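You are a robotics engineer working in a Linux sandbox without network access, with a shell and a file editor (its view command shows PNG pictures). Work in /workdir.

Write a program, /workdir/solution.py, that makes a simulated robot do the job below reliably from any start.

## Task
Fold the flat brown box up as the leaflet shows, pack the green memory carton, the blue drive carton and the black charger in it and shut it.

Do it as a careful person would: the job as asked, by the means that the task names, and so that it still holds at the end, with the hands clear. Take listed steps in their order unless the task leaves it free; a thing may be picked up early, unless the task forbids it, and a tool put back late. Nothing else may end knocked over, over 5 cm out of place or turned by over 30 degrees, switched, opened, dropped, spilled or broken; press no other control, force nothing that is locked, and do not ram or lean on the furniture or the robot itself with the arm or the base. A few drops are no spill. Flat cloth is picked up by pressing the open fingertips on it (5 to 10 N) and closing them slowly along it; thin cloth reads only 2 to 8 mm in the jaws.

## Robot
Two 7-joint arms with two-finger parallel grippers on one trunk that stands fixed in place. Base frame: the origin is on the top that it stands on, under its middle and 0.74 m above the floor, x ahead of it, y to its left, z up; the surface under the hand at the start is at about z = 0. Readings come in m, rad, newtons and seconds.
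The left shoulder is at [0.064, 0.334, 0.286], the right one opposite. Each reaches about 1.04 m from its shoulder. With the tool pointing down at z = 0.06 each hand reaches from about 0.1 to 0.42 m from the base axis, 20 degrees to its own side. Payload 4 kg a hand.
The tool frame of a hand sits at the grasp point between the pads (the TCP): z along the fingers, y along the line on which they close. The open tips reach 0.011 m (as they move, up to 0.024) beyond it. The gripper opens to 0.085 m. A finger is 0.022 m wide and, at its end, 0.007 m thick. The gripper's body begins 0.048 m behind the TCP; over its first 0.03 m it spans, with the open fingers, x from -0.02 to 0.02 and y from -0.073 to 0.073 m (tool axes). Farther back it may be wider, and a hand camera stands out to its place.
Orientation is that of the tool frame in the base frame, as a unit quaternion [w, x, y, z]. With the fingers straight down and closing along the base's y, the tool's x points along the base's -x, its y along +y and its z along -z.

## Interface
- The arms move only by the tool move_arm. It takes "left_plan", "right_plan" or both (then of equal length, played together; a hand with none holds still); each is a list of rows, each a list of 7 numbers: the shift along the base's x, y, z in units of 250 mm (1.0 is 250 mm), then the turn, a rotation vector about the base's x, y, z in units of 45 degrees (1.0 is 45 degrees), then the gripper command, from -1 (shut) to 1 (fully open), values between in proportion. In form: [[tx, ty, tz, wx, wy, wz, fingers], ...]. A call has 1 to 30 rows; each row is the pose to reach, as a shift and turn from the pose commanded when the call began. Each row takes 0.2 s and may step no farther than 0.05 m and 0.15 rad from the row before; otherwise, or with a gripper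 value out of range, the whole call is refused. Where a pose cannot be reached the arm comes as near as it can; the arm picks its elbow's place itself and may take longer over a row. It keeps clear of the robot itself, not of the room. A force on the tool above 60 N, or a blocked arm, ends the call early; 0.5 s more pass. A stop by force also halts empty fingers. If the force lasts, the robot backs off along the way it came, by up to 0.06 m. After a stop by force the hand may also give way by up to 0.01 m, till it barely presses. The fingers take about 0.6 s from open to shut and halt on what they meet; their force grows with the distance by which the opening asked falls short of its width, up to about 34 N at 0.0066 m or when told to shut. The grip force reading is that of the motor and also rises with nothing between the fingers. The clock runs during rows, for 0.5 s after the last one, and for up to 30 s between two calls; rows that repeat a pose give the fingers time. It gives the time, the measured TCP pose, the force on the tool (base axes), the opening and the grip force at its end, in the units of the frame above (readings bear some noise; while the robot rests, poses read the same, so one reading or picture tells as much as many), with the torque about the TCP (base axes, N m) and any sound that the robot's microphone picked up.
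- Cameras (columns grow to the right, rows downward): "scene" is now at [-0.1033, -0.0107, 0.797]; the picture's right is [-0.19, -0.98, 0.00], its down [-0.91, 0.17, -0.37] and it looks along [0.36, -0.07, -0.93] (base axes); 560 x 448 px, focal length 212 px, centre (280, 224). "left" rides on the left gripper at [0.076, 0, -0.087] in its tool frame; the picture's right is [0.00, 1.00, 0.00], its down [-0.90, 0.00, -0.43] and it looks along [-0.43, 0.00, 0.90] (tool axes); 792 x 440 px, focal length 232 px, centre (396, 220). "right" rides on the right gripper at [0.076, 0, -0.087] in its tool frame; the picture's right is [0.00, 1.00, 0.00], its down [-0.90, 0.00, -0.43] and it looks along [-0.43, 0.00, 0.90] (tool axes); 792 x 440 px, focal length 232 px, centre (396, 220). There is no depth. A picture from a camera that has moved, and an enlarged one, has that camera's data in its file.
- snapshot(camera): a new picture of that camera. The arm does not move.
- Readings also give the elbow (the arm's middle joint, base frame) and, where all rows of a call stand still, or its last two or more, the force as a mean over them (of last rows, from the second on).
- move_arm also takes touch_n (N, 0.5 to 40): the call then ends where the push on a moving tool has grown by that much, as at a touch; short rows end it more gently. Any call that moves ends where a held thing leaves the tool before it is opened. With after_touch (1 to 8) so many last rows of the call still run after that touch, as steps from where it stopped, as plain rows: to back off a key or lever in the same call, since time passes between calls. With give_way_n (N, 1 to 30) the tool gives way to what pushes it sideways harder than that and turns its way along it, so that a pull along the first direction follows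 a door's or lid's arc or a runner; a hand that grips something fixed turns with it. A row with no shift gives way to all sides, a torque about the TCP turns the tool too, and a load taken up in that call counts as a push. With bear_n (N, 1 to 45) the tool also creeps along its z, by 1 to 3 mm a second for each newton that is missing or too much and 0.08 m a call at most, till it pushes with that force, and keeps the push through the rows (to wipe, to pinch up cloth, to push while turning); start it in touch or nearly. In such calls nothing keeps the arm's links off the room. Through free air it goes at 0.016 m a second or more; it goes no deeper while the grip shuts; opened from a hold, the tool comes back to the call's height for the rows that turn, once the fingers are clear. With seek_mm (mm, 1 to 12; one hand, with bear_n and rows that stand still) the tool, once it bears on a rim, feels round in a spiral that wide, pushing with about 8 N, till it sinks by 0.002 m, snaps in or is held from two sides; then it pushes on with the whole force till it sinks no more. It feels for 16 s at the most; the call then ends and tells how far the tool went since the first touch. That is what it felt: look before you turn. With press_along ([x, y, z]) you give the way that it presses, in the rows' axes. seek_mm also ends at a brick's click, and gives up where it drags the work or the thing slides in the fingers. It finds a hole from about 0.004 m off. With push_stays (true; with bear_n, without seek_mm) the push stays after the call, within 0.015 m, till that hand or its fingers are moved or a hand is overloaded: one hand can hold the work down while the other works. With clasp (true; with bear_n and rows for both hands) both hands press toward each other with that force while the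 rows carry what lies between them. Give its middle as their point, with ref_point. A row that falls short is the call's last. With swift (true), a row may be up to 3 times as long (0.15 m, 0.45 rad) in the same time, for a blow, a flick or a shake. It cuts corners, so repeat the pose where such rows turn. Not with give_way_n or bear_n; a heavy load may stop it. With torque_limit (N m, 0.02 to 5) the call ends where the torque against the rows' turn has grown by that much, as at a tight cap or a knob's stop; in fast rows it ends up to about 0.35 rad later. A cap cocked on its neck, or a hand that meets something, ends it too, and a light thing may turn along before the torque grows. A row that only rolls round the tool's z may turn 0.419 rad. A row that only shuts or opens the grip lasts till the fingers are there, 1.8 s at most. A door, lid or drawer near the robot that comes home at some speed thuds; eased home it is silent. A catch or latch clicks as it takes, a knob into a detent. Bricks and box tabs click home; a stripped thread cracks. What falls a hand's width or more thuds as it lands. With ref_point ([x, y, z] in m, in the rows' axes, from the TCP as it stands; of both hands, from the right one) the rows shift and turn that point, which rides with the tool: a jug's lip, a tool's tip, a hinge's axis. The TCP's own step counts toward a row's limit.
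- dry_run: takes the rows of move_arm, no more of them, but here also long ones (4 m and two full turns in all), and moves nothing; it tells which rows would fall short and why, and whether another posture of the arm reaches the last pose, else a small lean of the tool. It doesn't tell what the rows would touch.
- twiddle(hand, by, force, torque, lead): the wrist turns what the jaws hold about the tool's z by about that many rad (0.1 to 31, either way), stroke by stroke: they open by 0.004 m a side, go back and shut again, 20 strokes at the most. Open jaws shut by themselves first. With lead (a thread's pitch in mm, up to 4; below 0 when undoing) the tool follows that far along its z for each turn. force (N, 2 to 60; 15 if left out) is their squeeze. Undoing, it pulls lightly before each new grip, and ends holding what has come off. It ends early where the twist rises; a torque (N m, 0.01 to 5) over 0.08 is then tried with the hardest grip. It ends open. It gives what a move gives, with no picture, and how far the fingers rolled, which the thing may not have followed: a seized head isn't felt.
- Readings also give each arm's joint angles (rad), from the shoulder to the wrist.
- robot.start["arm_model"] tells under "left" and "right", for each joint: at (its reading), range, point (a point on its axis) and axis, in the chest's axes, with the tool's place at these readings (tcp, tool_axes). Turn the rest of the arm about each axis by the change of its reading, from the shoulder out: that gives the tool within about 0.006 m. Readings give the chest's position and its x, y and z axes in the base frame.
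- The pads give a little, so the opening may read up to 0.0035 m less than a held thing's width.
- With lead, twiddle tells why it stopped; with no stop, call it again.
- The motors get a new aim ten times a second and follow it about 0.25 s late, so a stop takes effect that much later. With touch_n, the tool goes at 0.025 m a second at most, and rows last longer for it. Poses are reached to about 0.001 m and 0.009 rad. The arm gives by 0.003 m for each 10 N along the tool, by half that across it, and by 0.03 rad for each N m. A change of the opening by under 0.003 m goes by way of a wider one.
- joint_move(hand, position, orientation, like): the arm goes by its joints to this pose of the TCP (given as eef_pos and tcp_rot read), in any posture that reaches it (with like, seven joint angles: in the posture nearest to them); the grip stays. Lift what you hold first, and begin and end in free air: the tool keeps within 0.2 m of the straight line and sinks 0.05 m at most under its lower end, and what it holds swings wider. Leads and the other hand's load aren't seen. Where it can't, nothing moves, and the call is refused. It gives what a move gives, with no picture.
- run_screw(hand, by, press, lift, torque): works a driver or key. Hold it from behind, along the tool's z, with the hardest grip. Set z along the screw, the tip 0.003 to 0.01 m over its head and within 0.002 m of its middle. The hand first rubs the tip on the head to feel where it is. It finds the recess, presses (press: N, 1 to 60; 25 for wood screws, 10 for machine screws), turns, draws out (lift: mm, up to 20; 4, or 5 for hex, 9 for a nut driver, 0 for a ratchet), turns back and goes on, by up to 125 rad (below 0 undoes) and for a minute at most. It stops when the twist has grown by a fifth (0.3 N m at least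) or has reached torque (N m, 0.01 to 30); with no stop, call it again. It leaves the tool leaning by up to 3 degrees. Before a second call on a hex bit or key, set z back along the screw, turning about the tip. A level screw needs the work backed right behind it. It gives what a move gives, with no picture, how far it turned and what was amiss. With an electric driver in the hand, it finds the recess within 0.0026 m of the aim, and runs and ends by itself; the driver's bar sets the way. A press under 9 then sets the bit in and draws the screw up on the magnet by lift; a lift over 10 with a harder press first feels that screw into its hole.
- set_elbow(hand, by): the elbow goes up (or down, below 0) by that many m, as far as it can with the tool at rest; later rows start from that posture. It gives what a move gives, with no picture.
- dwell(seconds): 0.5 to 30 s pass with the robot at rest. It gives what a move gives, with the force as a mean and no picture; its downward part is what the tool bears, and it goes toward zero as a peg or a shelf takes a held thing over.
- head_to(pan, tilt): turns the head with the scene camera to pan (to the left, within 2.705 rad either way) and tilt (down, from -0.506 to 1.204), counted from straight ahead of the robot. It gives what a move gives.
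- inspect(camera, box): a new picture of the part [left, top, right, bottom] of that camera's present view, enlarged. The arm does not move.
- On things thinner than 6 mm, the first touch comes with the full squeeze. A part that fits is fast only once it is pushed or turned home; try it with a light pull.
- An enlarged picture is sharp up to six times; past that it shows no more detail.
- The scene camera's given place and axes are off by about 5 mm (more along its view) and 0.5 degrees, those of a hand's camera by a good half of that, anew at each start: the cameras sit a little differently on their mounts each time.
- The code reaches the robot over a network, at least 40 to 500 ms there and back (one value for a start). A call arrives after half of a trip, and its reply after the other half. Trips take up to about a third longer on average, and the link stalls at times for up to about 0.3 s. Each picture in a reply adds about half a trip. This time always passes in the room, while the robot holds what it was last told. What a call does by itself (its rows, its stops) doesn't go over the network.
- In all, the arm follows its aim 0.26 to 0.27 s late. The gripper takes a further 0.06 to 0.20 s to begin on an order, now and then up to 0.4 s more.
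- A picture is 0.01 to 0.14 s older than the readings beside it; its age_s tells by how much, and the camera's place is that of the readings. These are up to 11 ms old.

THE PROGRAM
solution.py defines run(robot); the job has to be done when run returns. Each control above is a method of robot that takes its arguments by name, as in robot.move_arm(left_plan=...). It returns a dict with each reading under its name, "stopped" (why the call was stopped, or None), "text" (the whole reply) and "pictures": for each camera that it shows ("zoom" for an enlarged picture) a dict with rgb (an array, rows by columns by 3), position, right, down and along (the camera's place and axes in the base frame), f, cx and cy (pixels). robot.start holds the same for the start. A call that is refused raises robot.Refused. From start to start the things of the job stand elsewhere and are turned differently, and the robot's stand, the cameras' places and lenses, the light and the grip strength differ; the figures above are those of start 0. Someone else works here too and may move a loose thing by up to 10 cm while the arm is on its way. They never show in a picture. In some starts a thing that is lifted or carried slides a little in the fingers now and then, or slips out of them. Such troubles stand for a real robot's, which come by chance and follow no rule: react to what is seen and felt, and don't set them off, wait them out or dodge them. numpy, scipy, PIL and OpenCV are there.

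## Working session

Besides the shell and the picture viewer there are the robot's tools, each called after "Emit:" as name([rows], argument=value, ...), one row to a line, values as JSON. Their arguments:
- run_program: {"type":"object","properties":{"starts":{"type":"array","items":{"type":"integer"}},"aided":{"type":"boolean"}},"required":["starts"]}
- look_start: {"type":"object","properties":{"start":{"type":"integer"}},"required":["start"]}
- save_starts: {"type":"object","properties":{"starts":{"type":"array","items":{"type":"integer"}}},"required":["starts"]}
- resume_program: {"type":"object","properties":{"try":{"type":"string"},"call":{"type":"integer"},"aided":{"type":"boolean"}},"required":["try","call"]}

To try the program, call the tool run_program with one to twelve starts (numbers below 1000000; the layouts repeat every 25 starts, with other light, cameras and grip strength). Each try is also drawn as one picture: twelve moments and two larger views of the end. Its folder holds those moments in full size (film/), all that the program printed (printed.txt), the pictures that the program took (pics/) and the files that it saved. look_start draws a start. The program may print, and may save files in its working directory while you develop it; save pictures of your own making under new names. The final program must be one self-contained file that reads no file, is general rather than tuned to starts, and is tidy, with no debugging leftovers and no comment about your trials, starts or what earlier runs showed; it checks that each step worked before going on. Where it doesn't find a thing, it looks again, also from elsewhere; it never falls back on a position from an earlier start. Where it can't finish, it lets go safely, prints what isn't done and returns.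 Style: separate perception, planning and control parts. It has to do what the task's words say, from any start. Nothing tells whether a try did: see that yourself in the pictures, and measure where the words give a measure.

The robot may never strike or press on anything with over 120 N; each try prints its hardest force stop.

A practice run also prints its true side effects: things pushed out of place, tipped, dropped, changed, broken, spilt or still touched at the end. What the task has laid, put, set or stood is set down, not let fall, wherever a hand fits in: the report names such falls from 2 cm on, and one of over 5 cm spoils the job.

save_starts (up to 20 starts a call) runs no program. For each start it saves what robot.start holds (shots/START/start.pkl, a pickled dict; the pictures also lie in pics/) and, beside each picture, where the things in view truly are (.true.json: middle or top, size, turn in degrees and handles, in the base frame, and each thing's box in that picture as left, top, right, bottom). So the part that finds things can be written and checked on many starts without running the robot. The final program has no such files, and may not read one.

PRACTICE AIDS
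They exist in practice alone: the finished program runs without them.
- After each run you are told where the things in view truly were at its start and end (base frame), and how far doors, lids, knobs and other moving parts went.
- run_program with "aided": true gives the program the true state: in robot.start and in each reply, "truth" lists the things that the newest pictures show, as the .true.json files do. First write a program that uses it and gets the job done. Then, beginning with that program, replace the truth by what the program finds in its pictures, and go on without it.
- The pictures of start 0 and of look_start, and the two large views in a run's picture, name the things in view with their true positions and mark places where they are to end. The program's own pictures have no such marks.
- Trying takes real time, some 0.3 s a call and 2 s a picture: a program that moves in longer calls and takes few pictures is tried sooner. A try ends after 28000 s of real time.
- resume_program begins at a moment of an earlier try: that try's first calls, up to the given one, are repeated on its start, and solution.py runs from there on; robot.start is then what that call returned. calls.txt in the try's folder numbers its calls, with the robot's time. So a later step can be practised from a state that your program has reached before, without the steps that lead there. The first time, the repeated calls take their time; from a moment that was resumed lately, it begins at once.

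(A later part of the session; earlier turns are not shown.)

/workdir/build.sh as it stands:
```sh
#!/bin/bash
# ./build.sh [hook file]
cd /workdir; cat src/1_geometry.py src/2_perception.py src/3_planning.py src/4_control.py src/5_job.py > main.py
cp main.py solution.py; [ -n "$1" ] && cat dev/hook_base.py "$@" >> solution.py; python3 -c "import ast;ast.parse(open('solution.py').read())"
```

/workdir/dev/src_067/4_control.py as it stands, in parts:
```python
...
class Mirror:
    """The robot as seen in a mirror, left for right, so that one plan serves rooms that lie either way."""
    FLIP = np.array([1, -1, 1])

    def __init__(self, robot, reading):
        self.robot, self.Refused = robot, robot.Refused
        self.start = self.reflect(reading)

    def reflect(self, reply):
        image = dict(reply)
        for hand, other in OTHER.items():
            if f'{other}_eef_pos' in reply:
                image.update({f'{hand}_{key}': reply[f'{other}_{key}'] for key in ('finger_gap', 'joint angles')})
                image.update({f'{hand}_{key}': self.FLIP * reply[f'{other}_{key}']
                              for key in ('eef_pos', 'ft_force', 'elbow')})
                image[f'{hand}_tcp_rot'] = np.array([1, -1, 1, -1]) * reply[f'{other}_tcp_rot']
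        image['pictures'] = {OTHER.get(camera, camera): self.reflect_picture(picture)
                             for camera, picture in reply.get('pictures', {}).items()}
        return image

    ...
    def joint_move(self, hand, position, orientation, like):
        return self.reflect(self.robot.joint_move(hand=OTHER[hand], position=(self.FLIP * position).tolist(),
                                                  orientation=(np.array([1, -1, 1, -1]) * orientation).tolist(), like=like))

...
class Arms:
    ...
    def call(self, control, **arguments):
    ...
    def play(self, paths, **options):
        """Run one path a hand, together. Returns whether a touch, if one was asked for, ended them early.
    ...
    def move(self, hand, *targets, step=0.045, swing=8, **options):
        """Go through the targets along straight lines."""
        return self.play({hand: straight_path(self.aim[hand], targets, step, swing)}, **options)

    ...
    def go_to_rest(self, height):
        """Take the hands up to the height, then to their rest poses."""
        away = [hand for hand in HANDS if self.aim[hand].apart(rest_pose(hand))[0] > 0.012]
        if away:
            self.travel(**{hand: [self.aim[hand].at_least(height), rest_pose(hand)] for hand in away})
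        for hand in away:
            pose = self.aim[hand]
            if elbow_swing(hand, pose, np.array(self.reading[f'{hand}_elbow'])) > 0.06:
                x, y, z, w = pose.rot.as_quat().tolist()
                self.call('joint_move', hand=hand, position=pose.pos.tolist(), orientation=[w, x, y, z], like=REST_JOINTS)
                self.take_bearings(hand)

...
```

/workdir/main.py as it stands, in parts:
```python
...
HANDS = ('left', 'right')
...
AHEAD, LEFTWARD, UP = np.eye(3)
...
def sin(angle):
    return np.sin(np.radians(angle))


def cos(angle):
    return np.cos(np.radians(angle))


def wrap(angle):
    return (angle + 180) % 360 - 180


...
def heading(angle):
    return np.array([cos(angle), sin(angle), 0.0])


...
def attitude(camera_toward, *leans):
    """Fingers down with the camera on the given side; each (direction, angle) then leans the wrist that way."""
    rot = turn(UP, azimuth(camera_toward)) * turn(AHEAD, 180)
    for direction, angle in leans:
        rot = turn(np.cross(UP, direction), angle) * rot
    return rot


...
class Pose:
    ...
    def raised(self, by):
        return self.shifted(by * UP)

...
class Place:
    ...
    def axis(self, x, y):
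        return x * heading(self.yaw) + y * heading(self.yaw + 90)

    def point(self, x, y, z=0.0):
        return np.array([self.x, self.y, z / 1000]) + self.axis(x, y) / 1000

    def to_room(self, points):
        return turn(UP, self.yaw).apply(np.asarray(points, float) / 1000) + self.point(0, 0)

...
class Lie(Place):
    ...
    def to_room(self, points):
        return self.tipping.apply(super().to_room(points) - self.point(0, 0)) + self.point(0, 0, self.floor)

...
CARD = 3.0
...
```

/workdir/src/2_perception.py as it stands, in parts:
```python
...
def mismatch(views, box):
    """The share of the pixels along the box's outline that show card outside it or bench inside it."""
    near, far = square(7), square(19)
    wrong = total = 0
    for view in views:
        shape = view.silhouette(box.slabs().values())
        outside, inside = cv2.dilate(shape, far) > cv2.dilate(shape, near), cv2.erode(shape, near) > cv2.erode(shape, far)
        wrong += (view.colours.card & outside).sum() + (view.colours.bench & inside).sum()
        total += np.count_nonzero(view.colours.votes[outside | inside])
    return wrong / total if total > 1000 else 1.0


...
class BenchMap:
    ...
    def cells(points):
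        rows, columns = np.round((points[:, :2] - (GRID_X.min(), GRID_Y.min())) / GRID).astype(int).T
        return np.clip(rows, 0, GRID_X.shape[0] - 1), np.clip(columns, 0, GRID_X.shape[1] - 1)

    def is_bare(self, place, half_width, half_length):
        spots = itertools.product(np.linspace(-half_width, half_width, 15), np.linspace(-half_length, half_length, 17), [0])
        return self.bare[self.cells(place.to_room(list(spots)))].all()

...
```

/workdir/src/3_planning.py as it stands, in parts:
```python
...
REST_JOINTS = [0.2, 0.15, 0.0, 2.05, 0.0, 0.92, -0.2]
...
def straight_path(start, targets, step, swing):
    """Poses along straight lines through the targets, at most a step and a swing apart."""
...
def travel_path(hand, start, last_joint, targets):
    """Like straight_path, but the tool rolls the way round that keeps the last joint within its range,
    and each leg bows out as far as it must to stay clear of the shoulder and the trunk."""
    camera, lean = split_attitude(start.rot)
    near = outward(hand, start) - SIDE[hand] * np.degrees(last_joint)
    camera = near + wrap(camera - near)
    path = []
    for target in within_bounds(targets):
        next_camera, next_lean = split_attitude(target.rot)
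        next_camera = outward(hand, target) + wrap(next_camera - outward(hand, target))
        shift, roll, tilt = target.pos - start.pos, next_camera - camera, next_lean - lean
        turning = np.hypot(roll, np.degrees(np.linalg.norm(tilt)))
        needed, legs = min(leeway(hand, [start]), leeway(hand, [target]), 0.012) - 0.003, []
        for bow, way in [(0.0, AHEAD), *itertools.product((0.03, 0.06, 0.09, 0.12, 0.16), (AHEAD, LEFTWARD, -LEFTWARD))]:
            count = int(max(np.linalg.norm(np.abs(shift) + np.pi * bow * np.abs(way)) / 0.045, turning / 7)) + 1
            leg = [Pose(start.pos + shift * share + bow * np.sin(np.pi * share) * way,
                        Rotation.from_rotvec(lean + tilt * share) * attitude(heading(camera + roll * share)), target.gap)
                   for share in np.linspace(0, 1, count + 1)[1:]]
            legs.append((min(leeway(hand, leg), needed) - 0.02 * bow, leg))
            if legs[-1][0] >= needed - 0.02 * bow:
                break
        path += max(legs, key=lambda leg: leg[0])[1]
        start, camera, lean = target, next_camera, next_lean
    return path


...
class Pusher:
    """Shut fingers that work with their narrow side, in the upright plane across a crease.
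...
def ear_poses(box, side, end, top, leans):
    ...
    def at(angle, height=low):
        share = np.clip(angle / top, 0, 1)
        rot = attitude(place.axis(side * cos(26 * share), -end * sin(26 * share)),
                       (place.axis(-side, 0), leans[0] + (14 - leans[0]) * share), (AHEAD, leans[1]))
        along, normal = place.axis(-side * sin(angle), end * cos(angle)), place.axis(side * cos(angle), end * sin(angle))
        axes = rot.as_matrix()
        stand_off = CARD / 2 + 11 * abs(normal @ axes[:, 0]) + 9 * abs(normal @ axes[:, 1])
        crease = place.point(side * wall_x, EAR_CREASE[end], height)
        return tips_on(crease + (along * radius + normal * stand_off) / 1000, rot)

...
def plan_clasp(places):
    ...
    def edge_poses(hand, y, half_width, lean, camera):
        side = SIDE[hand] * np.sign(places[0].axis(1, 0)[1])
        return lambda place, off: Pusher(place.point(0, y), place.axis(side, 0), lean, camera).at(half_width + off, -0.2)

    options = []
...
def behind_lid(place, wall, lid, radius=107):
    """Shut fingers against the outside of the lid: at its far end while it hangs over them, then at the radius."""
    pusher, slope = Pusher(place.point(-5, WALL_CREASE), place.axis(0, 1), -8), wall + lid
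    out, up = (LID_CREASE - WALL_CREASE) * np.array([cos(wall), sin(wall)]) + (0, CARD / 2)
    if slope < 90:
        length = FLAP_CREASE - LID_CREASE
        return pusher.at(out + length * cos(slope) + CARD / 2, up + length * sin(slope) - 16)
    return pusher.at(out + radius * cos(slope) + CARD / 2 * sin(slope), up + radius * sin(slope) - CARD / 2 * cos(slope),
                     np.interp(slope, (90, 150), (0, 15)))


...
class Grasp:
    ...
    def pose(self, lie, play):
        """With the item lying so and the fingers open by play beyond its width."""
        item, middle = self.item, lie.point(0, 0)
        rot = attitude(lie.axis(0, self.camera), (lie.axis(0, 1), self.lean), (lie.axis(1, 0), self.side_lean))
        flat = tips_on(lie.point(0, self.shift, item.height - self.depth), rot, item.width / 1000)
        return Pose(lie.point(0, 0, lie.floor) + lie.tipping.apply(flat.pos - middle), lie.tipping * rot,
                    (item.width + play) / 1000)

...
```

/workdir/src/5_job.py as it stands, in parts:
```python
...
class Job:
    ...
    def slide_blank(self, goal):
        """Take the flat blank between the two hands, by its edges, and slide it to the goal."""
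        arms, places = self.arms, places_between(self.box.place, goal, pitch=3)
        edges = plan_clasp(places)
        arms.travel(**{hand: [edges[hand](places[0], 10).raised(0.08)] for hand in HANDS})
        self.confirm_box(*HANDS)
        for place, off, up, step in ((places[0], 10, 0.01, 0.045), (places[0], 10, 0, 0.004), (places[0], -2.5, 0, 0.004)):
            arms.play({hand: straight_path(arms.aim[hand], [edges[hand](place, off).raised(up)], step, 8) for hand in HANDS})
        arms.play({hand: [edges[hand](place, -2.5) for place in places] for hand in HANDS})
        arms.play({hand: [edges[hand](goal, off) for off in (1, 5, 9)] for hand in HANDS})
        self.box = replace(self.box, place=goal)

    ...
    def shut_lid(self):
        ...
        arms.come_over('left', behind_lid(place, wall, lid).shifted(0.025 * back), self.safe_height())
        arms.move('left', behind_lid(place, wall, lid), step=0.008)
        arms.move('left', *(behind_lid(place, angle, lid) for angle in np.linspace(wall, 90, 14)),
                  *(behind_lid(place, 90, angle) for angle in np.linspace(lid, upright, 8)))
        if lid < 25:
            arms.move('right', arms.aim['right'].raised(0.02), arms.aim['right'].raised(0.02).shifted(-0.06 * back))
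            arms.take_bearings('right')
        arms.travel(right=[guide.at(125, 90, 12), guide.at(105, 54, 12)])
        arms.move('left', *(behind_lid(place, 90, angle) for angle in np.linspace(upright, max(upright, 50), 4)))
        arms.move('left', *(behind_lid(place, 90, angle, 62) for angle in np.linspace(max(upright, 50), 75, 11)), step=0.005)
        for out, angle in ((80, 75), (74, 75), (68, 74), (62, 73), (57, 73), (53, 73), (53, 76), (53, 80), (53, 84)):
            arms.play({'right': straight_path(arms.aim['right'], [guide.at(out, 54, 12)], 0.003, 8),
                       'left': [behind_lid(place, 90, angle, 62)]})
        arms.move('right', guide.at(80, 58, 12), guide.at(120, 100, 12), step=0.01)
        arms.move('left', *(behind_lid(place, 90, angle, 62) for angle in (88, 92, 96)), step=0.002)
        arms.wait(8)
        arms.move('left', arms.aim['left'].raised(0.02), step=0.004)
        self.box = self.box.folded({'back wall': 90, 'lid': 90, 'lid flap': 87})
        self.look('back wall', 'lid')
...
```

```bash
cd /workdir; python3 - <<'E'
def sub(p,*pairs):
    s=open(p).read()
    for a,b in pairs:
        assert s.count(a)==1,(p,a,s.count(a)); s=s.replace(a,b)
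    open(p,'w').write(s)
sub('src/2_perception.py',
("        outside, inside = cv2.dilate(shape, far) > cv2.dilate(shape, near), cv2.erode(shape, near) > cv2.erode(shape, far)\n",
 "        outside = cv2.dilate(shape, far) > cv2.dilate(shape, near)\n        inside = cv2.erode(shape, near) > cv2.erode(shape, far)\n"),
("""        spots = itertools.product(np.linspace(-half_width, half_width, 15), np.linspace(-half_length, half_length, 17), [0])
        return self.bare[self.cells(place.to_room(list(spots)))].all()""",
"""        spots = itertools.product(half_width * np.linspace(-1, 1, 15), half_length * np.linspace(-1, 1, 17), [0])
        return self.bare[self.cells(place.to_room(list(spots)))].all()"""))
sub('src/3_planning.py',
("""    camera = near + wrap(camera - near)
    path = []
""","""    camera = near + wrap(camera - near)
    bows = [(0.0, AHEAD), *itertools.product((0.03, 0.06, 0.09, 0.12, 0.16), (AHEAD, LEFTWARD, -LEFTWARD))]
    path = []
"""),
("in [(0.0, AHEAD), *itertools.product((0.03, 0.06, 0.09, 0.12, 0.16), (AHEAD, LEFTWARD, -LEFTWARD))]:","in bows:"),
("attitude(heading(camera + roll * share)), target.gap)\n                   for share","attitude(heading(camera + roll * share)),\n                        target.gap) for share"),
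("        along, normal = place.axis(-side * sin(angle), end * cos(angle)), place.axis(side * cos(angle), end * sin(angle))\n",
 "        along = place.axis(-side * sin(angle), end * cos(angle))\n        normal = place.axis(side * cos(angle), end * sin(angle))\n"),
("""        return lambda place, off: Pusher(place.point(0, y), place.axis(side, 0), lean, camera).at(half_width + off, -0.2)
""","""
        def at(place, off):
            return Pusher(place.point(0, y), place.axis(side, 0), lean, camera).at(half_width + off, -0.2)

        return at
"""),
("""    return pusher.at(out + radius * cos(slope) + CARD / 2 * sin(slope), up + radius * sin(slope) - CARD / 2 * cos(slope),
                     np.interp(slope, (90, 150), (0, 15)))""",
"""    return pusher.at(out + radius * cos(slope) + CARD / 2 * sin(slope),
                     up + radius * sin(slope) - CARD / 2 * cos(slope), np.interp(slope, (90, 150), (0, 15)))"""))
sub('src/4_control.py',
("    FLIP = np.array([1, -1, 1])\n","    FLIP, FLIP_QUATERNION = np.array([1, -1, 1]), np.array([1, -1, 1, -1])\n"),
("np.array([1, -1, 1, -1]) * reply","self.FLIP_QUATERNION * reply"),
("orientation=(np.array([1, -1, 1, -1]) * orientation).tolist()","orientation=(self.FLIP_QUATERNION * orientation).tolist()"),
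("""                self.call('joint_move', hand=hand, position=pose.pos.tolist(), orientation=[w, x, y, z], like=REST_JOINTS)""",
"""                self.call('joint_move', hand=hand, position=pose.pos.tolist(), orientation=[w, x, y, z],
                          like=REST_JOINTS)"""))
sub('src/5_job.py',
("""        for place, off, up, step in ((places[0], 10, 0.01, 0.045), (places[0], 10, 0, 0.004), (places[0], -2.5, 0, 0.004)):
            arms.play({hand: straight_path(arms.aim[hand], [edges[hand](place, off).raised(up)], step, 8) for hand in HANDS})
""","""        for off, up, step in ((10, 0.01, 0.045), (10, 0, 0.004), (-2.5, 0, 0.004)):
            arms.play({hand: straight_path(arms.aim[hand], [edges[hand](places[0], off).raised(up)], step, 8)
                       for hand in HANDS})
"""),
("""        arms.move('left', *(behind_lid(place, 90, angle) for angle in np.linspace(upright, max(upright, 50), 4)))
        arms.move('left', *(behind_lid(place, 90, angle, 62) for angle in np.linspace(max(upright, 50), 75, 11)), step=0.005)
""","""        halfway = max(upright, 50)
        arms.move('left', *(behind_lid(place, 90, angle) for angle in np.linspace(upright, halfway, 4)))
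        arms.move('left', *(behind_lid(place, 90, angle, 62) for angle in np.linspace(halfway, 75, 11)), step=0.005)
"""))
E
awk 'length>120 {print FILENAME":"FNR": "$0}' src/*.py; sleep 200; cat /tmp/mc1.txt | wc -l; cat /tmp/mc1.txt
```

```text
26
0 0  blu:r0>32,-38 gre:r-12>19,11 gre:r0>34,-45 bla:l40>19,11 bla:r0>34,-53 r4/0 r0/0 r-12/-0
1 0  blu:r16>31,-38 bla:r0>30,-46 r4/-138 r0/0 r4/0
2 0  gre:r4>30,-38 blu:r-8>31,-45 bla:l20>23,11 bla:r0>31,-52 r4/0 r0/-0 r0/0
3 0  blu:r-32>29,-38 gre:r-20>36,-45 bla:l40>26,-7 bla:r0>34,-53 r4/-0 r-8/-0 r0/0
4 0  gre:r-28>30,-38 blu:r24>35,-45 bla:l-4>27,-4 bla:r0>33,-52 r-4/-0 r0/0 r0/0
5 0  blu:r-20>30,-38 gre:r40>22,4 gre:r0>30,-45 bla:l-20>22,4 bla:r0>34,-53 r0/0 r-4/-0 r0/0
6 0  gre:r-32>30,-38 blu:r24>30,-45 bla:l-8>25,-7 bla:r0>33,-52 r-4/-0 r4/0 r0/0
7 0  gre:r-28>30,-38 blu:r40>31,-45 bla:l-32>26,2 bla:r0>30,-52 r-4/-0 r0/0 r0/0
8 0  blu:r-8>32,-38 gre:r32>19,9 gre:r0>34,-45 bla:l36>19,9 bla:r-8>35,-53 r4/0 r0/-0 r-12/-0
9 0  gre:r-32>30,-38 blu:r24>31,-45 bla:l12>24,-2 bla:r0>30,-52 r-4/-0 r0/0 r0/0
10 0  gre:r4>30,-38 blu:r-28>30,-45 bla:l24>25,-5 bla:r0>33,-52 r4/0 r-4/-0 r0/0
11 0  blu:r-4>30,-38 gre:r-28>29,-45 bla:l20>17,-4 bla:r16>39,-45 r0/-0 r-4/-0 r12/-0
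12 0  gre:r8>30,-38 blu:r-24>35,-45 bla:l0>27,-2 bla:r0>33,-52 r4/0 r0/-0 r0/0
13 0  gre:r16>30,-38 blu:r-24>31,-45 bla:l-28>20,4 bla:r0>31,-52 r4/0 r0/-0 r0/0
14 0  gre:r4>30,-38 blu:r24>30,-45 bla:l28>26,-4 bla:r0>33,-52 r4/0 r4/0 r0/0
15 0  gre:r-8>30,-38 blu:r-24>30,-45 bla:l32>23,-5 bla:r0>33,-52 r-4/-0 r-4/-0 r0/0
16 0  gre:r32>30,-38 blu:r32>35,-45 bla:l-20>27,-4 bla:r0>33,-52 r4/0 r0/0 r0/0
17 0  gre:r-40>30,-38 blu:r12>30,-45 bla:l20>23,-2 bla:r0>30,-52 r-4/-0 r0/0 r0/0
18 0  blu:r-24>31,-38 gre:r-44>20,2 gre:r0>30,-45 bla:l28>20,2 bla:r0>34,-53 r0/0 r-4/-0 r0/0
19 0  blu:r-20>30,-38 gre:r36>30,-45 bla:l24>19,-0 bla:r0>30,-53 r0/0 r-4/-0 r0/0
20 0  blu:r0>35,-38 bla:l32>19,-3 bla:r0>30,-53 r-4/-36 r0/0 r0/0
21 0  gre:r-16>30,-38 blu:r-40>30,-45 bla:l8>23,-3 bla:r0>33,-52 r-4/-0 r-4/-0 r0/0
22 0  gre:r-12>30,-38 blu:r-32>30,-45 bla:l-28>24,-4 bla:r0>33,-52 r-4/-0 r-4/-0 r0/0
23 0  gre:r-4>30,-38 blu:r40>30,-45 bla:l-28>25,-7 bla:r0>33,-52 r-4/-0 r4/0 r0/0
24 0  gre:r20>30,-38 blu:r20>31,-45 bla:l28>25,-6 bla:r0>30,-52 r4/0 r0/0 r0/0
end 90.39790344238281
```

```bash
cd /workdir; ./build.sh; cmp main.py solution.py; python3 -c "import solution"; grep -n "truth\|open(\|pickle" solution.py; mkdir -p dev/src_068; cp src/* dev/src_068/
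```

```text
(no output)
```

Emit:
run_program(starts=[202,204,206,209,210,212,213,215,217,219,222,223], aided=false)

```text
start 202: the program ran to its end; ended at 778 s after 412 calls; force stops 0; side effects: none; picture: runs/068_start202/film.png
truly, at the start (base frame, m): flat brown box middle [0.181, 0.152, 0.002], turned 93.0 degrees; green memory carton middle [0.194, -0.069, 0.009], turned 22.0 degrees; flat brown box inside top [0.179, 0.152, 0.003], turned 93.0 degrees; blue drive carton middle [0.041, -0.128, 0.009], turned -160.0 degrees; black charger middle [0.224, 0.357, 0.012], turned -81.0 degrees; flat brown box left front ear middle [0.278, 0.032, 0.002], turned to -0.0 degrees (shut 90.0, open 0.0); flat brown box inner wall middle [0.321, 0.159, 0.002], turned to 0.0 degrees (shut 90.0, open 0.0); flat brown box wall top middle [0.296, 0.157, 0.002], turned to -0.0 degrees (shut 90.0, open 0.0); flat brown box front wall middle [0.27, 0.156, 0.002], turned to -0.0 degrees (shut 90.0, open 0.0); flat brown box left side middle [0.187, 0.028, 0.002], turned to 0.0 degrees (shut 90.0, open 0.0); flat brown box right front ear middle [0.266, 0.28, 0.002], turned to -0.0 degrees (shut 90.0, open 0.0); flat brown box left back ear middle [0.098, 0.023, 0.002], turned to 0.0 degrees (shut 90.0, open 0.0); flat brown box right side middle [0.174, 0.276, 0.002], turned to 0.0 degrees (shut 90.0, open 0.0); flat brown box back wall middle [0.091, 0.147, 0.002], turned to -0.0 degrees (shut 90.0, open 0.0)
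truly, at the end (base frame, m): flat brown box middle [0.257, -0.115, 0.002], turned 1.0 degrees; flat brown box inside top [0.257, -0.113, 0.003], turned 1.0 degrees; flat brown box wall top middle [0.258, -0.178, 0.047], turned to 89.6 degrees (shut 90.0, open 0.0); flat brown box front wall middle [0.258, -0.182, 0.024], turned to 89.3 degrees (shut 90.0, open 0.0); flat brown box inner wall middle [0.258, -0.175, 0.025], turned to 89.5 degrees (shut 90.0, open 0.0); flat brown box lid flap middle [0.258, -0.17, 0.027], turned to 86.0 degrees (shut 90.0, open 0.0); flat brown box right lid wing middle [0.354, -0.109, 0.029], turned to 90.4 degrees (shut 90.0, open 0.0); flat brown box right side middle [0.359, -0.113, 0.024], turned to 89.9 degrees (shut 90.0, open 0.0); flat brown box lid middle [0.257, -0.108, 0.046], turned to 93.5 degrees (shut 90.0, open 0.0); flat brown box back wall middle [0.256, -0.047, 0.024], turned to 87.2 degrees (shut 90.0, open 0.0); flat brown box left lid wing middle [0.161, -0.112, 0.029], turned to 92.6 degrees (shut 90.0, open 0.0); flat brown box left side middle [0.155, -0.117, 0.024], turned to 89.5 degrees (shut 90.0, open 0.0); screw rack middle [0.19, -0.455, 0.007], turned 90.0 degrees; screwdriver stand middle [0.07, -0.44, 0.023], turned 90.0 degrees
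truly, parts that move: flat brown box left front ear turns from 90 (shut) to 0 (open) degrees: -0 at the start, -7.7 to 143.6 on the way, 89.6 at the end; flat brown box inner wall turns from 90 (shut) to 0 (open) degrees: 0 at the start, -5.8 to 108.9 on the way, 89.5 at the end; flat brown box wall top turns from 90 (shut) to 0 (open) degrees: -0 at the start, -0 to 96.5 on the way, 89.6 at the end; flat brown box front wall turns from 90 (shut) to 0 (open) degrees: -0 at the start, -0.1 to 90.8 on the way, 89.3 at the end; flat brown box left side turns from 90 (shut) to 0 (open) degrees: 0 at the start, 0 to 138.1 on the way, 89.5 at the end; flat brown box right front ear turns from 90 (shut) to 0 (open) degrees: -0 at the start, -2.7 to 146.3 on the way, 89.6 at the end; flat brown box left back ear turns from 90 (shut) to 0 (open) degrees: 0 at the start, -7.7 to 149.9 on the way, 89.4 at the end; flat brown box right side turns from 90 (shut) to 0 (open) degrees: 0 at the start, 0 to 135.7 on the way, 89.9 at the end
clear the bench: the fingers did not get a square grip on the black charger
The box is folded, packed and shut.

start 204: the program ran to its end; ended at 992 s after 425 calls; force stops 0; side effects: none; picture: runs/068_start204/film.png
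truly, at the start (base frame, m): flat brown box middle [0.233, -0.025, 0.002], turned 65.0 degrees; green memory carton middle [0.158, -0.255, 0.009], turned 99.0 degrees; flat brown box inside top [0.231, -0.024, 0.003], turned 65.0 degrees; blue drive carton middle [0.012, -0.2, 0.009], turned -10.0 degrees; black charger middle [0.285, 0.199, 0.012], turned 32.0 degrees; flat brown box right front ear middle [0.369, 0.048, 0.002], turned to -0.0 degrees (shut 90.0, open 0.0); flat brown box inner wall middle [0.36, -0.085, 0.002], turned to 0.0 degrees (shut 90.0, open 0.0); flat brown box wall top middle [0.337, -0.074, 0.002], turned to -0.0 degrees (shut 90.0, open 0.0); flat brown box right side middle [0.286, 0.087, 0.002], turned to 0.0 degrees (shut 90.0, open 0.0); flat brown box front wall middle [0.313, -0.063, 0.002], turned to -0.0 degrees (shut 90.0, open 0.0); flat brown box left front ear middle [0.263, -0.176, 0.002], turned to -0.0 degrees (shut 90.0, open 0.0); small screwdriver middle [0.12, -0.589, 0.076], turned 90.0 degrees; screw rack middle [0.24, -0.605, 0.007], turned 90.0 degrees; flat brown box right back ear middle [0.206, 0.125, 0.002], turned to 0.0 degrees (shut 90.0, open 0.0)
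truly, at the end (base frame, m): flat brown box inside top [0.256, -0.118, 0.003], turned 1.0 degrees; flat brown box wall top middle [0.257, -0.183, 0.047], turned to 88.1 degrees (shut 90.0, open 0.0); flat brown box front wall middle [0.257, -0.187, 0.024], turned to 89.3 degrees (shut 90.0, open 0.0); flat brown box lid flap middle [0.257, -0.175, 0.028], turned to 86.6 degrees (shut 90.0, open 0.0); flat brown box inner wall middle [0.257, -0.179, 0.025], turned to 91.0 degrees (shut 90.0, open 0.0); flat brown box right lid wing middle [0.352, -0.113, 0.03], turned to 91.8 degrees (shut 90.0, open 0.0); flat brown box right side middle [0.357, -0.118, 0.024], turned to 90.2 degrees (shut 90.0, open 0.0); flat brown box lid middle [0.256, -0.113, 0.046], turned to 92.9 degrees (shut 90.0, open 0.0); flat brown box back wall middle [0.255, -0.052, 0.024], turned to 87.2 degrees (shut 90.0, open 0.0); flat brown box left lid wing middle [0.159, -0.117, 0.03], turned to 89.1 degrees (shut 90.0, open 0.0); flat brown box left side middle [0.154, -0.122, 0.024], turned to 89.5 degrees (shut 90.0, open 0.0); screw rack middle [0.24, -0.605, 0.007], turned 90.0 degrees; small screwdriver middle [0.12, -0.589, 0.076], turned 90.0 degrees; screwdriver stand middle [0.12, -0.59, 0.023], turned 90.0 degrees
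truly, parts that move: flat brown box right front ear turns from 90 (shut) to 0 (open) degrees: -0 at the start, -9.2 to 148.6 on the way, 89.6 at the end; flat brown box inner wall turns from 90 (shut) to 0 (open) degrees: 0 at the start, -5.8 to 109.2 on the way, 91 at the end; flat brown box wall top turns from 90 (shut) to 0 (open) degrees: -0 at the start, -0 to 98.1 on the way, 88.1 at the end; flat brown box right side turns from 90 (shut) to 0 (open) degrees: 0 at the start, 0 to 138.9 on the way, 90.2 at the end; flat brown box front wall turns from 90 (shut) to 0 (open) degrees: -0 at the start, -0 to 91.4 on the way, 89.3 at the end; flat brown box left front ear turns from 90 (shut) to 0 (open) degrees: -0 at the start, -1.5 to 148.8 on the way, 89.6 at the end; flat brown box right back ear turns from 90 (shut) to 0 (open) degrees: 0 at the start, -9.2 to 149.5 on the way, 89.4 at the end; flat brown box right lid wing turns from 90 (shut) to 0 (open) degrees: 0 at the start, 0 to 155.5 on the way, 91.8 at the end
The box is folded, packed and shut.

start 206: the program ran to its end; ended at 854 s after 424 calls; force stops 0; side effects: none; picture: runs/068_start206/film.png
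truly, at the start (base frame, m): flat brown box middle [0.219, -0.014, 0.002], turned 76.0 degrees; green memory carton middle [0.204, -0.4, 0.009], turned 138.0 degrees; flat brown box inside top [0.218, -0.013, 0.003], turned 76.0 degrees; blue drive carton middle [0.184, -0.249, 0.009], turned -77.0 degrees; black charger middle [0.228, 0.185, 0.012], turned 45.0 degrees; flat brown box inner wall middle [0.356, -0.048, 0.002], turned to 0.0 degrees (shut 90.0, open 0.0); flat brown box wall top middle [0.331, -0.042, 0.002], turned to -0.0 degrees (shut 90.0, open 0.0); flat brown box front wall middle [0.306, -0.036, 0.002], turned to -0.0 degrees (shut 90.0, open 0.0); flat brown box right front ear middle [0.338, 0.084, 0.002], turned to -0.0 degrees (shut 90.0, open 0.0); flat brown box left front ear middle [0.278, -0.157, 0.002], turned to -0.0 degrees (shut 90.0, open 0.0); flat brown box right side middle [0.25, 0.107, 0.002], turned to 0.0 degrees (shut 90.0, open 0.0); flat brown box left side middle [0.189, -0.134, 0.002], turned to 0.0 degrees (shut 90.0, open 0.0); flat brown box back wall middle [0.133, 0.008, 0.002], turned to -0.0 degrees (shut 90.0, open 0.0); flat brown box right back ear middle [0.163, 0.128, 0.002], turned to 0.0 degrees (shut 90.0, open 0.0); flat brown box left back ear middle [0.103, -0.112, 0.002], turned to 0.0 degrees (shut 90.0, open 0.0); bracket screw middle [0.24, -0.589, 0.014], turned 90.0 degrees
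truly, at the end (base frame, m): flat brown box middle [0.254, -0.118, 0.002], turned 1.0 degrees; flat brown box inside top [0.254, -0.116, 0.003], turned 1.0 degrees; flat brown box wall top middle [0.254, -0.181, 0.047], turned to 86.9 degrees (shut 90.0, open 0.0); flat brown box front wall middle [0.254, -0.185, 0.024], turned to 89.4 degrees (shut 90.0, open 0.0); flat brown box inner wall middle [0.254, -0.178, 0.025], turned to 92.2 degrees (shut 90.0, open 0.0); flat brown box right side middle [0.355, -0.117, 0.024], turned to 90.3 degrees (shut 90.0, open 0.0); flat brown box right lid wing middle [0.351, -0.113, 0.026], turned to 89.7 degrees (shut 90.0, open 0.0); flat brown box lid middle [0.253, -0.113, 0.043], turned to 93.3 degrees (shut 90.0, open 0.0); flat brown box back wall middle [0.253, -0.051, 0.024], turned to 89.8 degrees (shut 90.0, open 0.0); flat brown box left lid wing middle [0.157, -0.116, 0.026], turned to 91.4 degrees (shut 90.0, open 0.0); flat brown box left side middle [0.152, -0.119, 0.024], turned to 89.5 degrees (shut 90.0, open 0.0); screw rack middle [0.24, -0.605, 0.007], turned 90.0 degrees; small screwdriver middle [0.12, -0.589, 0.076], turned 90.0 degrees; screwdriver stand middle [0.12, -0.59, 0.023], turned 90.0 degrees
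truly, parts that move: flat brown box inner wall turns from 90 (shut) to 0 (open) degrees: 0 at the start, -6.7 to 109.5 on the way, 92.2 at the end; flat brown box wall top turns from 90 (shut) to 0 (open) degrees: -0 at the start, -0 to 97.1 on the way, 86.9 at the end; flat brown box front wall turns from 90 (shut) to 0 (open) degrees: -0 at the start, -0.1 to 91.9 on the way, 89.4 at the end; flat brown box right front ear turns from 90 (shut) to 0 (open) degrees: -0 at the start, -7.5 to 148.3 on the way, 89.6 at the end; flat brown box left front ear turns from 90 (shut) to 0 (open) degrees: -0 at the start, -3.4 to 150.8 on the way, 89.6 at the end; flat brown box right side turns from 90 (shut) to 0 (open) degrees: 0 at the start, 0 to 138 on the way, 90.3 at the end; flat brown box left side turns from 90 (shut) to 0 (open) degrees: 0 at the start, 0 to 136.1 on the way, 89.5 at the end; flat brown box back wall turns from 90 (shut) to 0 (open) degrees: -0 at the start, -0.4 to 90.6 on the way, 89.8 at the end
The box is folded, packed and shut.

start 209: the program ran to its end; ended at 952 s after 455 calls; force stops 1, the hardest at 60 N; side effects: none; picture: runs/068_start209/film.png
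truly, at the start (base frame, m): flat brown box middle [0.218, 0.041, 0.002], turned 63.0 degrees; green memory carton middle [0.198, -0.202, 0.009], turned 48.0 degrees; flat brown box inside top [0.217, 0.042, 0.003], turned 63.0 degrees; blue drive carton middle [0.079, -0.191, 0.009], turned -17.0 degrees; black charger middle [0.229, 0.443, 0.012], turned -45.0 degrees; flat brown box inner wall middle [0.343, -0.024, 0.002], turned to -0.0 degrees (shut 90.0, open 0.0); flat brown box wall top middle [0.32, -0.012, 0.002], turned to -0.0 degrees (shut 90.0, open 0.0); flat brown box front wall middle [0.298, 0.0, 0.002], turned to -0.0 degrees (shut 90.0, open 0.0); flat brown box left front ear middle [0.243, -0.112, 0.002], turned to -0.0 degrees (shut 90.0, open 0.0); flat brown box right front ear middle [0.357, 0.109, 0.002], turned to -0.0 degrees (shut 90.0, open 0.0); flat brown box left side middle [0.161, -0.069, 0.002], turned to 0.0 degrees (shut 90.0, open 0.0); flat brown box right side middle [0.275, 0.151, 0.002], turned to 0.0 degrees (shut 90.0, open 0.0); flat brown box back wall middle [0.139, 0.082, 0.002], turned to -0.0 degrees (shut 90.0, open 0.0); flat brown box left back ear middle [0.082, -0.028, 0.002], turned to 0.0 degrees (shut 90.0, open 0.0)
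truly, at the end (base frame, m): flat brown box middle [0.243, -0.032, 0.002], turned 0.0 degrees; green memory carton middle [0.299, -0.377, 0.009], turned 90.0 degrees; flat brown box inside top [0.243, -0.03, 0.003], turned 0.0 degrees; blue drive carton middle [0.309, -0.445, 0.009], turned -90.0 degrees; black charger middle [0.3, -0.527, 0.012], turned -90.0 degrees; flat brown box right lid wing middle [0.356, 0.145, 0.002], turned to 0.0 degrees (shut 90.0, open 0.0); flat brown box lid flap middle [0.242, 0.221, 0.002], turned to -0.0 degrees (shut 90.0, open 0.0); flat brown box wall top middle [0.244, -0.126, 0.04], turned to 31.2 degrees (shut 90.0, open 0.0); flat brown box inner wall middle [0.244, -0.107, 0.053], turned to 72.7 degrees (shut 90.0, open 0.0); flat brown box right front ear middle [0.32, -0.096, 0.028], turned to 87.0 degrees (shut 90.0, open 0.0); flat brown box lid middle [0.242, 0.142, 0.002], turned to -0.1 degrees (shut 90.0, open 0.0); flat brown box front wall middle [0.244, -0.112, 0.019], turned to 51.7 degrees (shut 90.0, open 0.0); flat brown box right back ear middle [0.323, 0.033, 0.028], turned to 87.5 degrees (shut 90.0, open 0.0); flat brown box right side middle [0.348, -0.031, 0.024], turned to 80.9 degrees (shut 90.0, open 0.0); flat brown box left front ear middle [0.166, -0.096, 0.028], turned to 87.4 degrees (shut 90.0, open 0.0); flat brown box back wall middle [0.243, 0.058, 0.002], turned to 0.1 degrees (shut 90.0, open 0.0)
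truly, parts that move: flat brown box inner wall turns from 90 (shut) to 0 (open) degrees: -0 at the start, -5.7 to 122.2 on the way, 72.7 at the end; flat brown box wall top turns from 90 (shut) to 0 (open) degrees: -0 at the start, -0 to 97.1 on the way, 31.2 at the end; flat brown box front wall turns from 90 (shut) to 0 (open) degrees: -0 at the start, -0.1 to 91 on the way, 51.7 at the end; flat brown box left front ear turns from 90 (shut) to 0 (open) degrees: -0 at the start, -1.5 to 149.7 on the way, 87.4 at the end; flat brown box right front ear turns from 90 (shut) to 0 (open) degrees: -0 at the start, -2.7 to 149 on the way, 87 at the end; flat brown box left side turns from 90 (shut) to 0 (open) degrees: 0 at the start, 0 to 135 on the way, 80.4 at the end; flat brown box right side turns from 90 (shut) to 0 (open) degrees: 0 at the start, 0 to 135.7 on the way, 80.9 at the end; flat brown box back wall turns from 90 (shut) to 0 (open) degrees: -0 at the start, -0.3 to 6.5 on the way, 0.1 at the end
roll the inner wall over and latch it: the inner wall has slipped up between the fingers
roll the inner wall over and latch it: the tabs did not click home
roll the inner wall over and latch it: the inner wall did not come up against the front wall
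letting go: a move was stopped: stopped in row 1 (left hand): the force on the tool passed its limit at 60 N (the readings are from after the stop); the commanded pose is now the measured one
roll the inner wall over and latch it: the tabs did not click home
roll the inner wall over and latch it: the tabs did not click home
roll the inner wall over and latch it: the tabs did not click home
Not done: roll the inner wall over and latch it; fold up the back wall; fold the right lid wing; fold the left lid wing; fold the lid flap; stand the box on its base; pack the green memory carton; pack the blue drive carton; pack the black charger; shut the lid.

start 210: the program ran to its end; ended at 945 s after 463 calls; force stops 0; side effects: none; picture: runs/068_start210/film.png
truly, at the start (base frame, m): flat brown box middle [0.187, -0.035, 0.002], turned 119.0 degrees; green memory carton middle [0.322, -0.254, 0.009], turned -123.0 degrees; flat brown box inside top [0.186, -0.036, 0.003], turned 119.0 degrees; blue drive carton middle [0.181, -0.281, 0.009], turned 126.0 degrees; black charger middle [0.18, 0.222, 0.012], turned -168.0 degrees; screw rack middle [0.24, -0.605, 0.007], turned 90.0 degrees; flat brown box inner wall middle [0.31, 0.032, 0.002], turned to 0.0 degrees (shut 90.0, open 0.0); small screwdriver middle [0.119, -0.589, 0.076], turned 90.0 degrees; flat brown box wall top middle [0.288, 0.02, 0.002], turned to -0.0 degrees (shut 90.0, open 0.0); flat brown box left front ear middle [0.327, -0.1, 0.002], turned to -0.0 degrees (shut 90.0, open 0.0); flat brown box front wall middle [0.265, 0.008, 0.002], turned to -0.0 degrees (shut 90.0, open 0.0)
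truly, at the end (base frame, m): flat brown box inside top [0.249, -0.12, 0.003], turned 0.0 degrees; flat brown box wall top middle [0.249, -0.185, 0.047], turned to 89.1 degrees (shut 90.0, open 0.0); flat brown box front wall middle [0.249, -0.188, 0.024], turned to 89.3 degrees (shut 90.0, open 0.0); flat brown box inner wall middle [0.249, -0.181, 0.025], turned to 90.0 degrees (shut 90.0, open 0.0); flat brown box lid flap middle [0.249, -0.177, 0.025], turned to 85.1 degrees (shut 90.0, open 0.0); flat brown box right side middle [0.351, -0.121, 0.024], turned to 89.8 degrees (shut 90.0, open 0.0); flat brown box right lid wing middle [0.347, -0.116, 0.028], turned to 87.6 degrees (shut 90.0, open 0.0); flat brown box lid middle [0.249, -0.114, 0.045], turned to 94.5 degrees (shut 90.0, open 0.0); flat brown box back wall middle [0.249, -0.054, 0.024], turned to 87.3 degrees (shut 90.0, open 0.0); flat brown box left lid wing middle [0.152, -0.117, 0.028], turned to 91.2 degrees (shut 90.0, open 0.0); flat brown box left side middle [0.147, -0.122, 0.024], turned to 89.6 degrees (shut 90.0, open 0.0); screw rack middle [0.24, -0.605, 0.007], turned 90.0 degrees; small screwdriver middle [0.119, -0.589, 0.076], turned 90.0 degrees; screwdriver stand middle [0.12, -0.59, 0.023], turned 90.0 degrees
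truly, parts that move: flat brown box inner wall turns from 90 (shut) to 0 (open) degrees: 0 at the start, -4.2 to 108.3 on the way, 90 at the end; flat brown box wall top turns from 90 (shut) to 0 (open) degrees: -0 at the start, -0 to 98.6 on the way, 89.1 at the end; flat brown box left front ear turns from 90 (shut) to 0 (open) degrees: -0 at the start, -1.4 to 151.5 on the way, 89.6 at the end; flat brown box front wall turns from 90 (shut) to 0 (open) degrees: -0 at the start, -0.1 to 93.1 on the way, 89.3 at the end; flat brown box left side turns from 90 (shut) to 0 (open) degrees: 0 at the start, 0 to 134.9 on the way, 89.6 at the end; flat brown box left back ear turns from 90 (shut) to 0 (open) degrees: 0 at the start, -1.4 to 157 on the way, 89.4 at the end; flat brown box right front ear turns from 90 (shut) to 0 (open) degrees: -0 at the start, -3.7 to 144.7 on the way, 89.6 at the end; flat brown box left lid wing turns from 90 (shut) to 0 (open) degrees: 0 at the start, 0 to 154.8 on the way, 91.2 at the end
clear the bench: a move was stopped: stopped in row 7 (left hand): the held thing left the tool; the commanded pose is now the measured one
fold the lid flap: the lid flap stands at 3 degrees
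The box is folded, packed and shut.

start 212: the program ran to its end; ended at 841 s after 447 calls; force stops 0; side effects: none; picture: runs/068_start212/film.png
truly, at the start (base frame, m): flat brown box middle [0.213, 0.012, 0.002], turned 103.0 degrees; green memory carton middle [0.285, -0.314, 0.009], turned -96.0 degrees; flat brown box inside top [0.211, 0.012, 0.003], turned 103.0 degrees; blue drive carton middle [-0.006, -0.224, 0.009], turned -120.0 degrees; black charger middle [0.32, 0.247, 0.012], turned 25.0 degrees; flat brown box inner wall middle [0.35, 0.044, 0.002], turned to 0.0 degrees (shut 90.0, open 0.0); flat brown box wall top middle [0.325, 0.038, 0.002], turned to -0.0 degrees (shut 90.0, open 0.0); flat brown box front wall middle [0.3, 0.032, 0.002], turned to -0.0 degrees (shut 90.0, open 0.0); flat brown box right front ear middle [0.275, 0.153, 0.002], turned to -0.0 degrees (shut 90.0, open 0.0); flat brown box left front ear middle [0.33, -0.088, 0.002], turned to -0.0 degrees (shut 90.0, open 0.0); flat brown box right side middle [0.185, 0.133, 0.002], turned to 0.0 degrees (shut 90.0, open 0.0); flat brown box left side middle [0.241, -0.109, 0.002], turned to 0.0 degrees (shut 90.0, open 0.0); flat brown box back wall middle [0.126, -0.008, 0.002], turned to -0.0 degrees (shut 90.0, open 0.0); flat brown box right back ear middle [0.099, 0.113, 0.002], turned to 0.0 degrees (shut 90.0, open 0.0)
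truly, at the end (base frame, m): flat brown box inside top [0.248, -0.124, 0.003], turned 1.0 degrees; flat brown box wall top middle [0.25, -0.189, 0.047], turned to 89.4 degrees (shut 90.0, open 0.0); flat brown box front wall middle [0.25, -0.193, 0.024], turned to 89.3 degrees (shut 90.0, open 0.0); flat brown box inner wall middle [0.249, -0.186, 0.025], turned to 89.7 degrees (shut 90.0, open 0.0); flat brown box right side middle [0.35, -0.124, 0.024], turned to 90.3 degrees (shut 90.0, open 0.0); flat brown box lid flap middle [0.249, -0.181, 0.022], turned to 84.1 degrees (shut 90.0, open 0.0); flat brown box right lid wing middle [0.344, -0.119, 0.026], turned to 92.8 degrees (shut 90.0, open 0.0); flat brown box lid middle [0.248, -0.119, 0.043], turned to 95.5 degrees (shut 90.0, open 0.0); flat brown box back wall middle [0.247, -0.058, 0.024], turned to 87.5 degrees (shut 90.0, open 0.0); flat brown box left lid wing middle [0.151, -0.123, 0.026], turned to 89.9 degrees (shut 90.0, open 0.0); flat brown box left side middle [0.147, -0.128, 0.024], turned to 89.7 degrees (shut 90.0, open 0.0); screw rack middle [0.24, -0.605, 0.007], turned 90.0 degrees; small screwdriver middle [0.12, -0.589, 0.076], turned 90.0 degrees; screwdriver stand middle [0.12, -0.59, 0.023], turned 90.0 degrees
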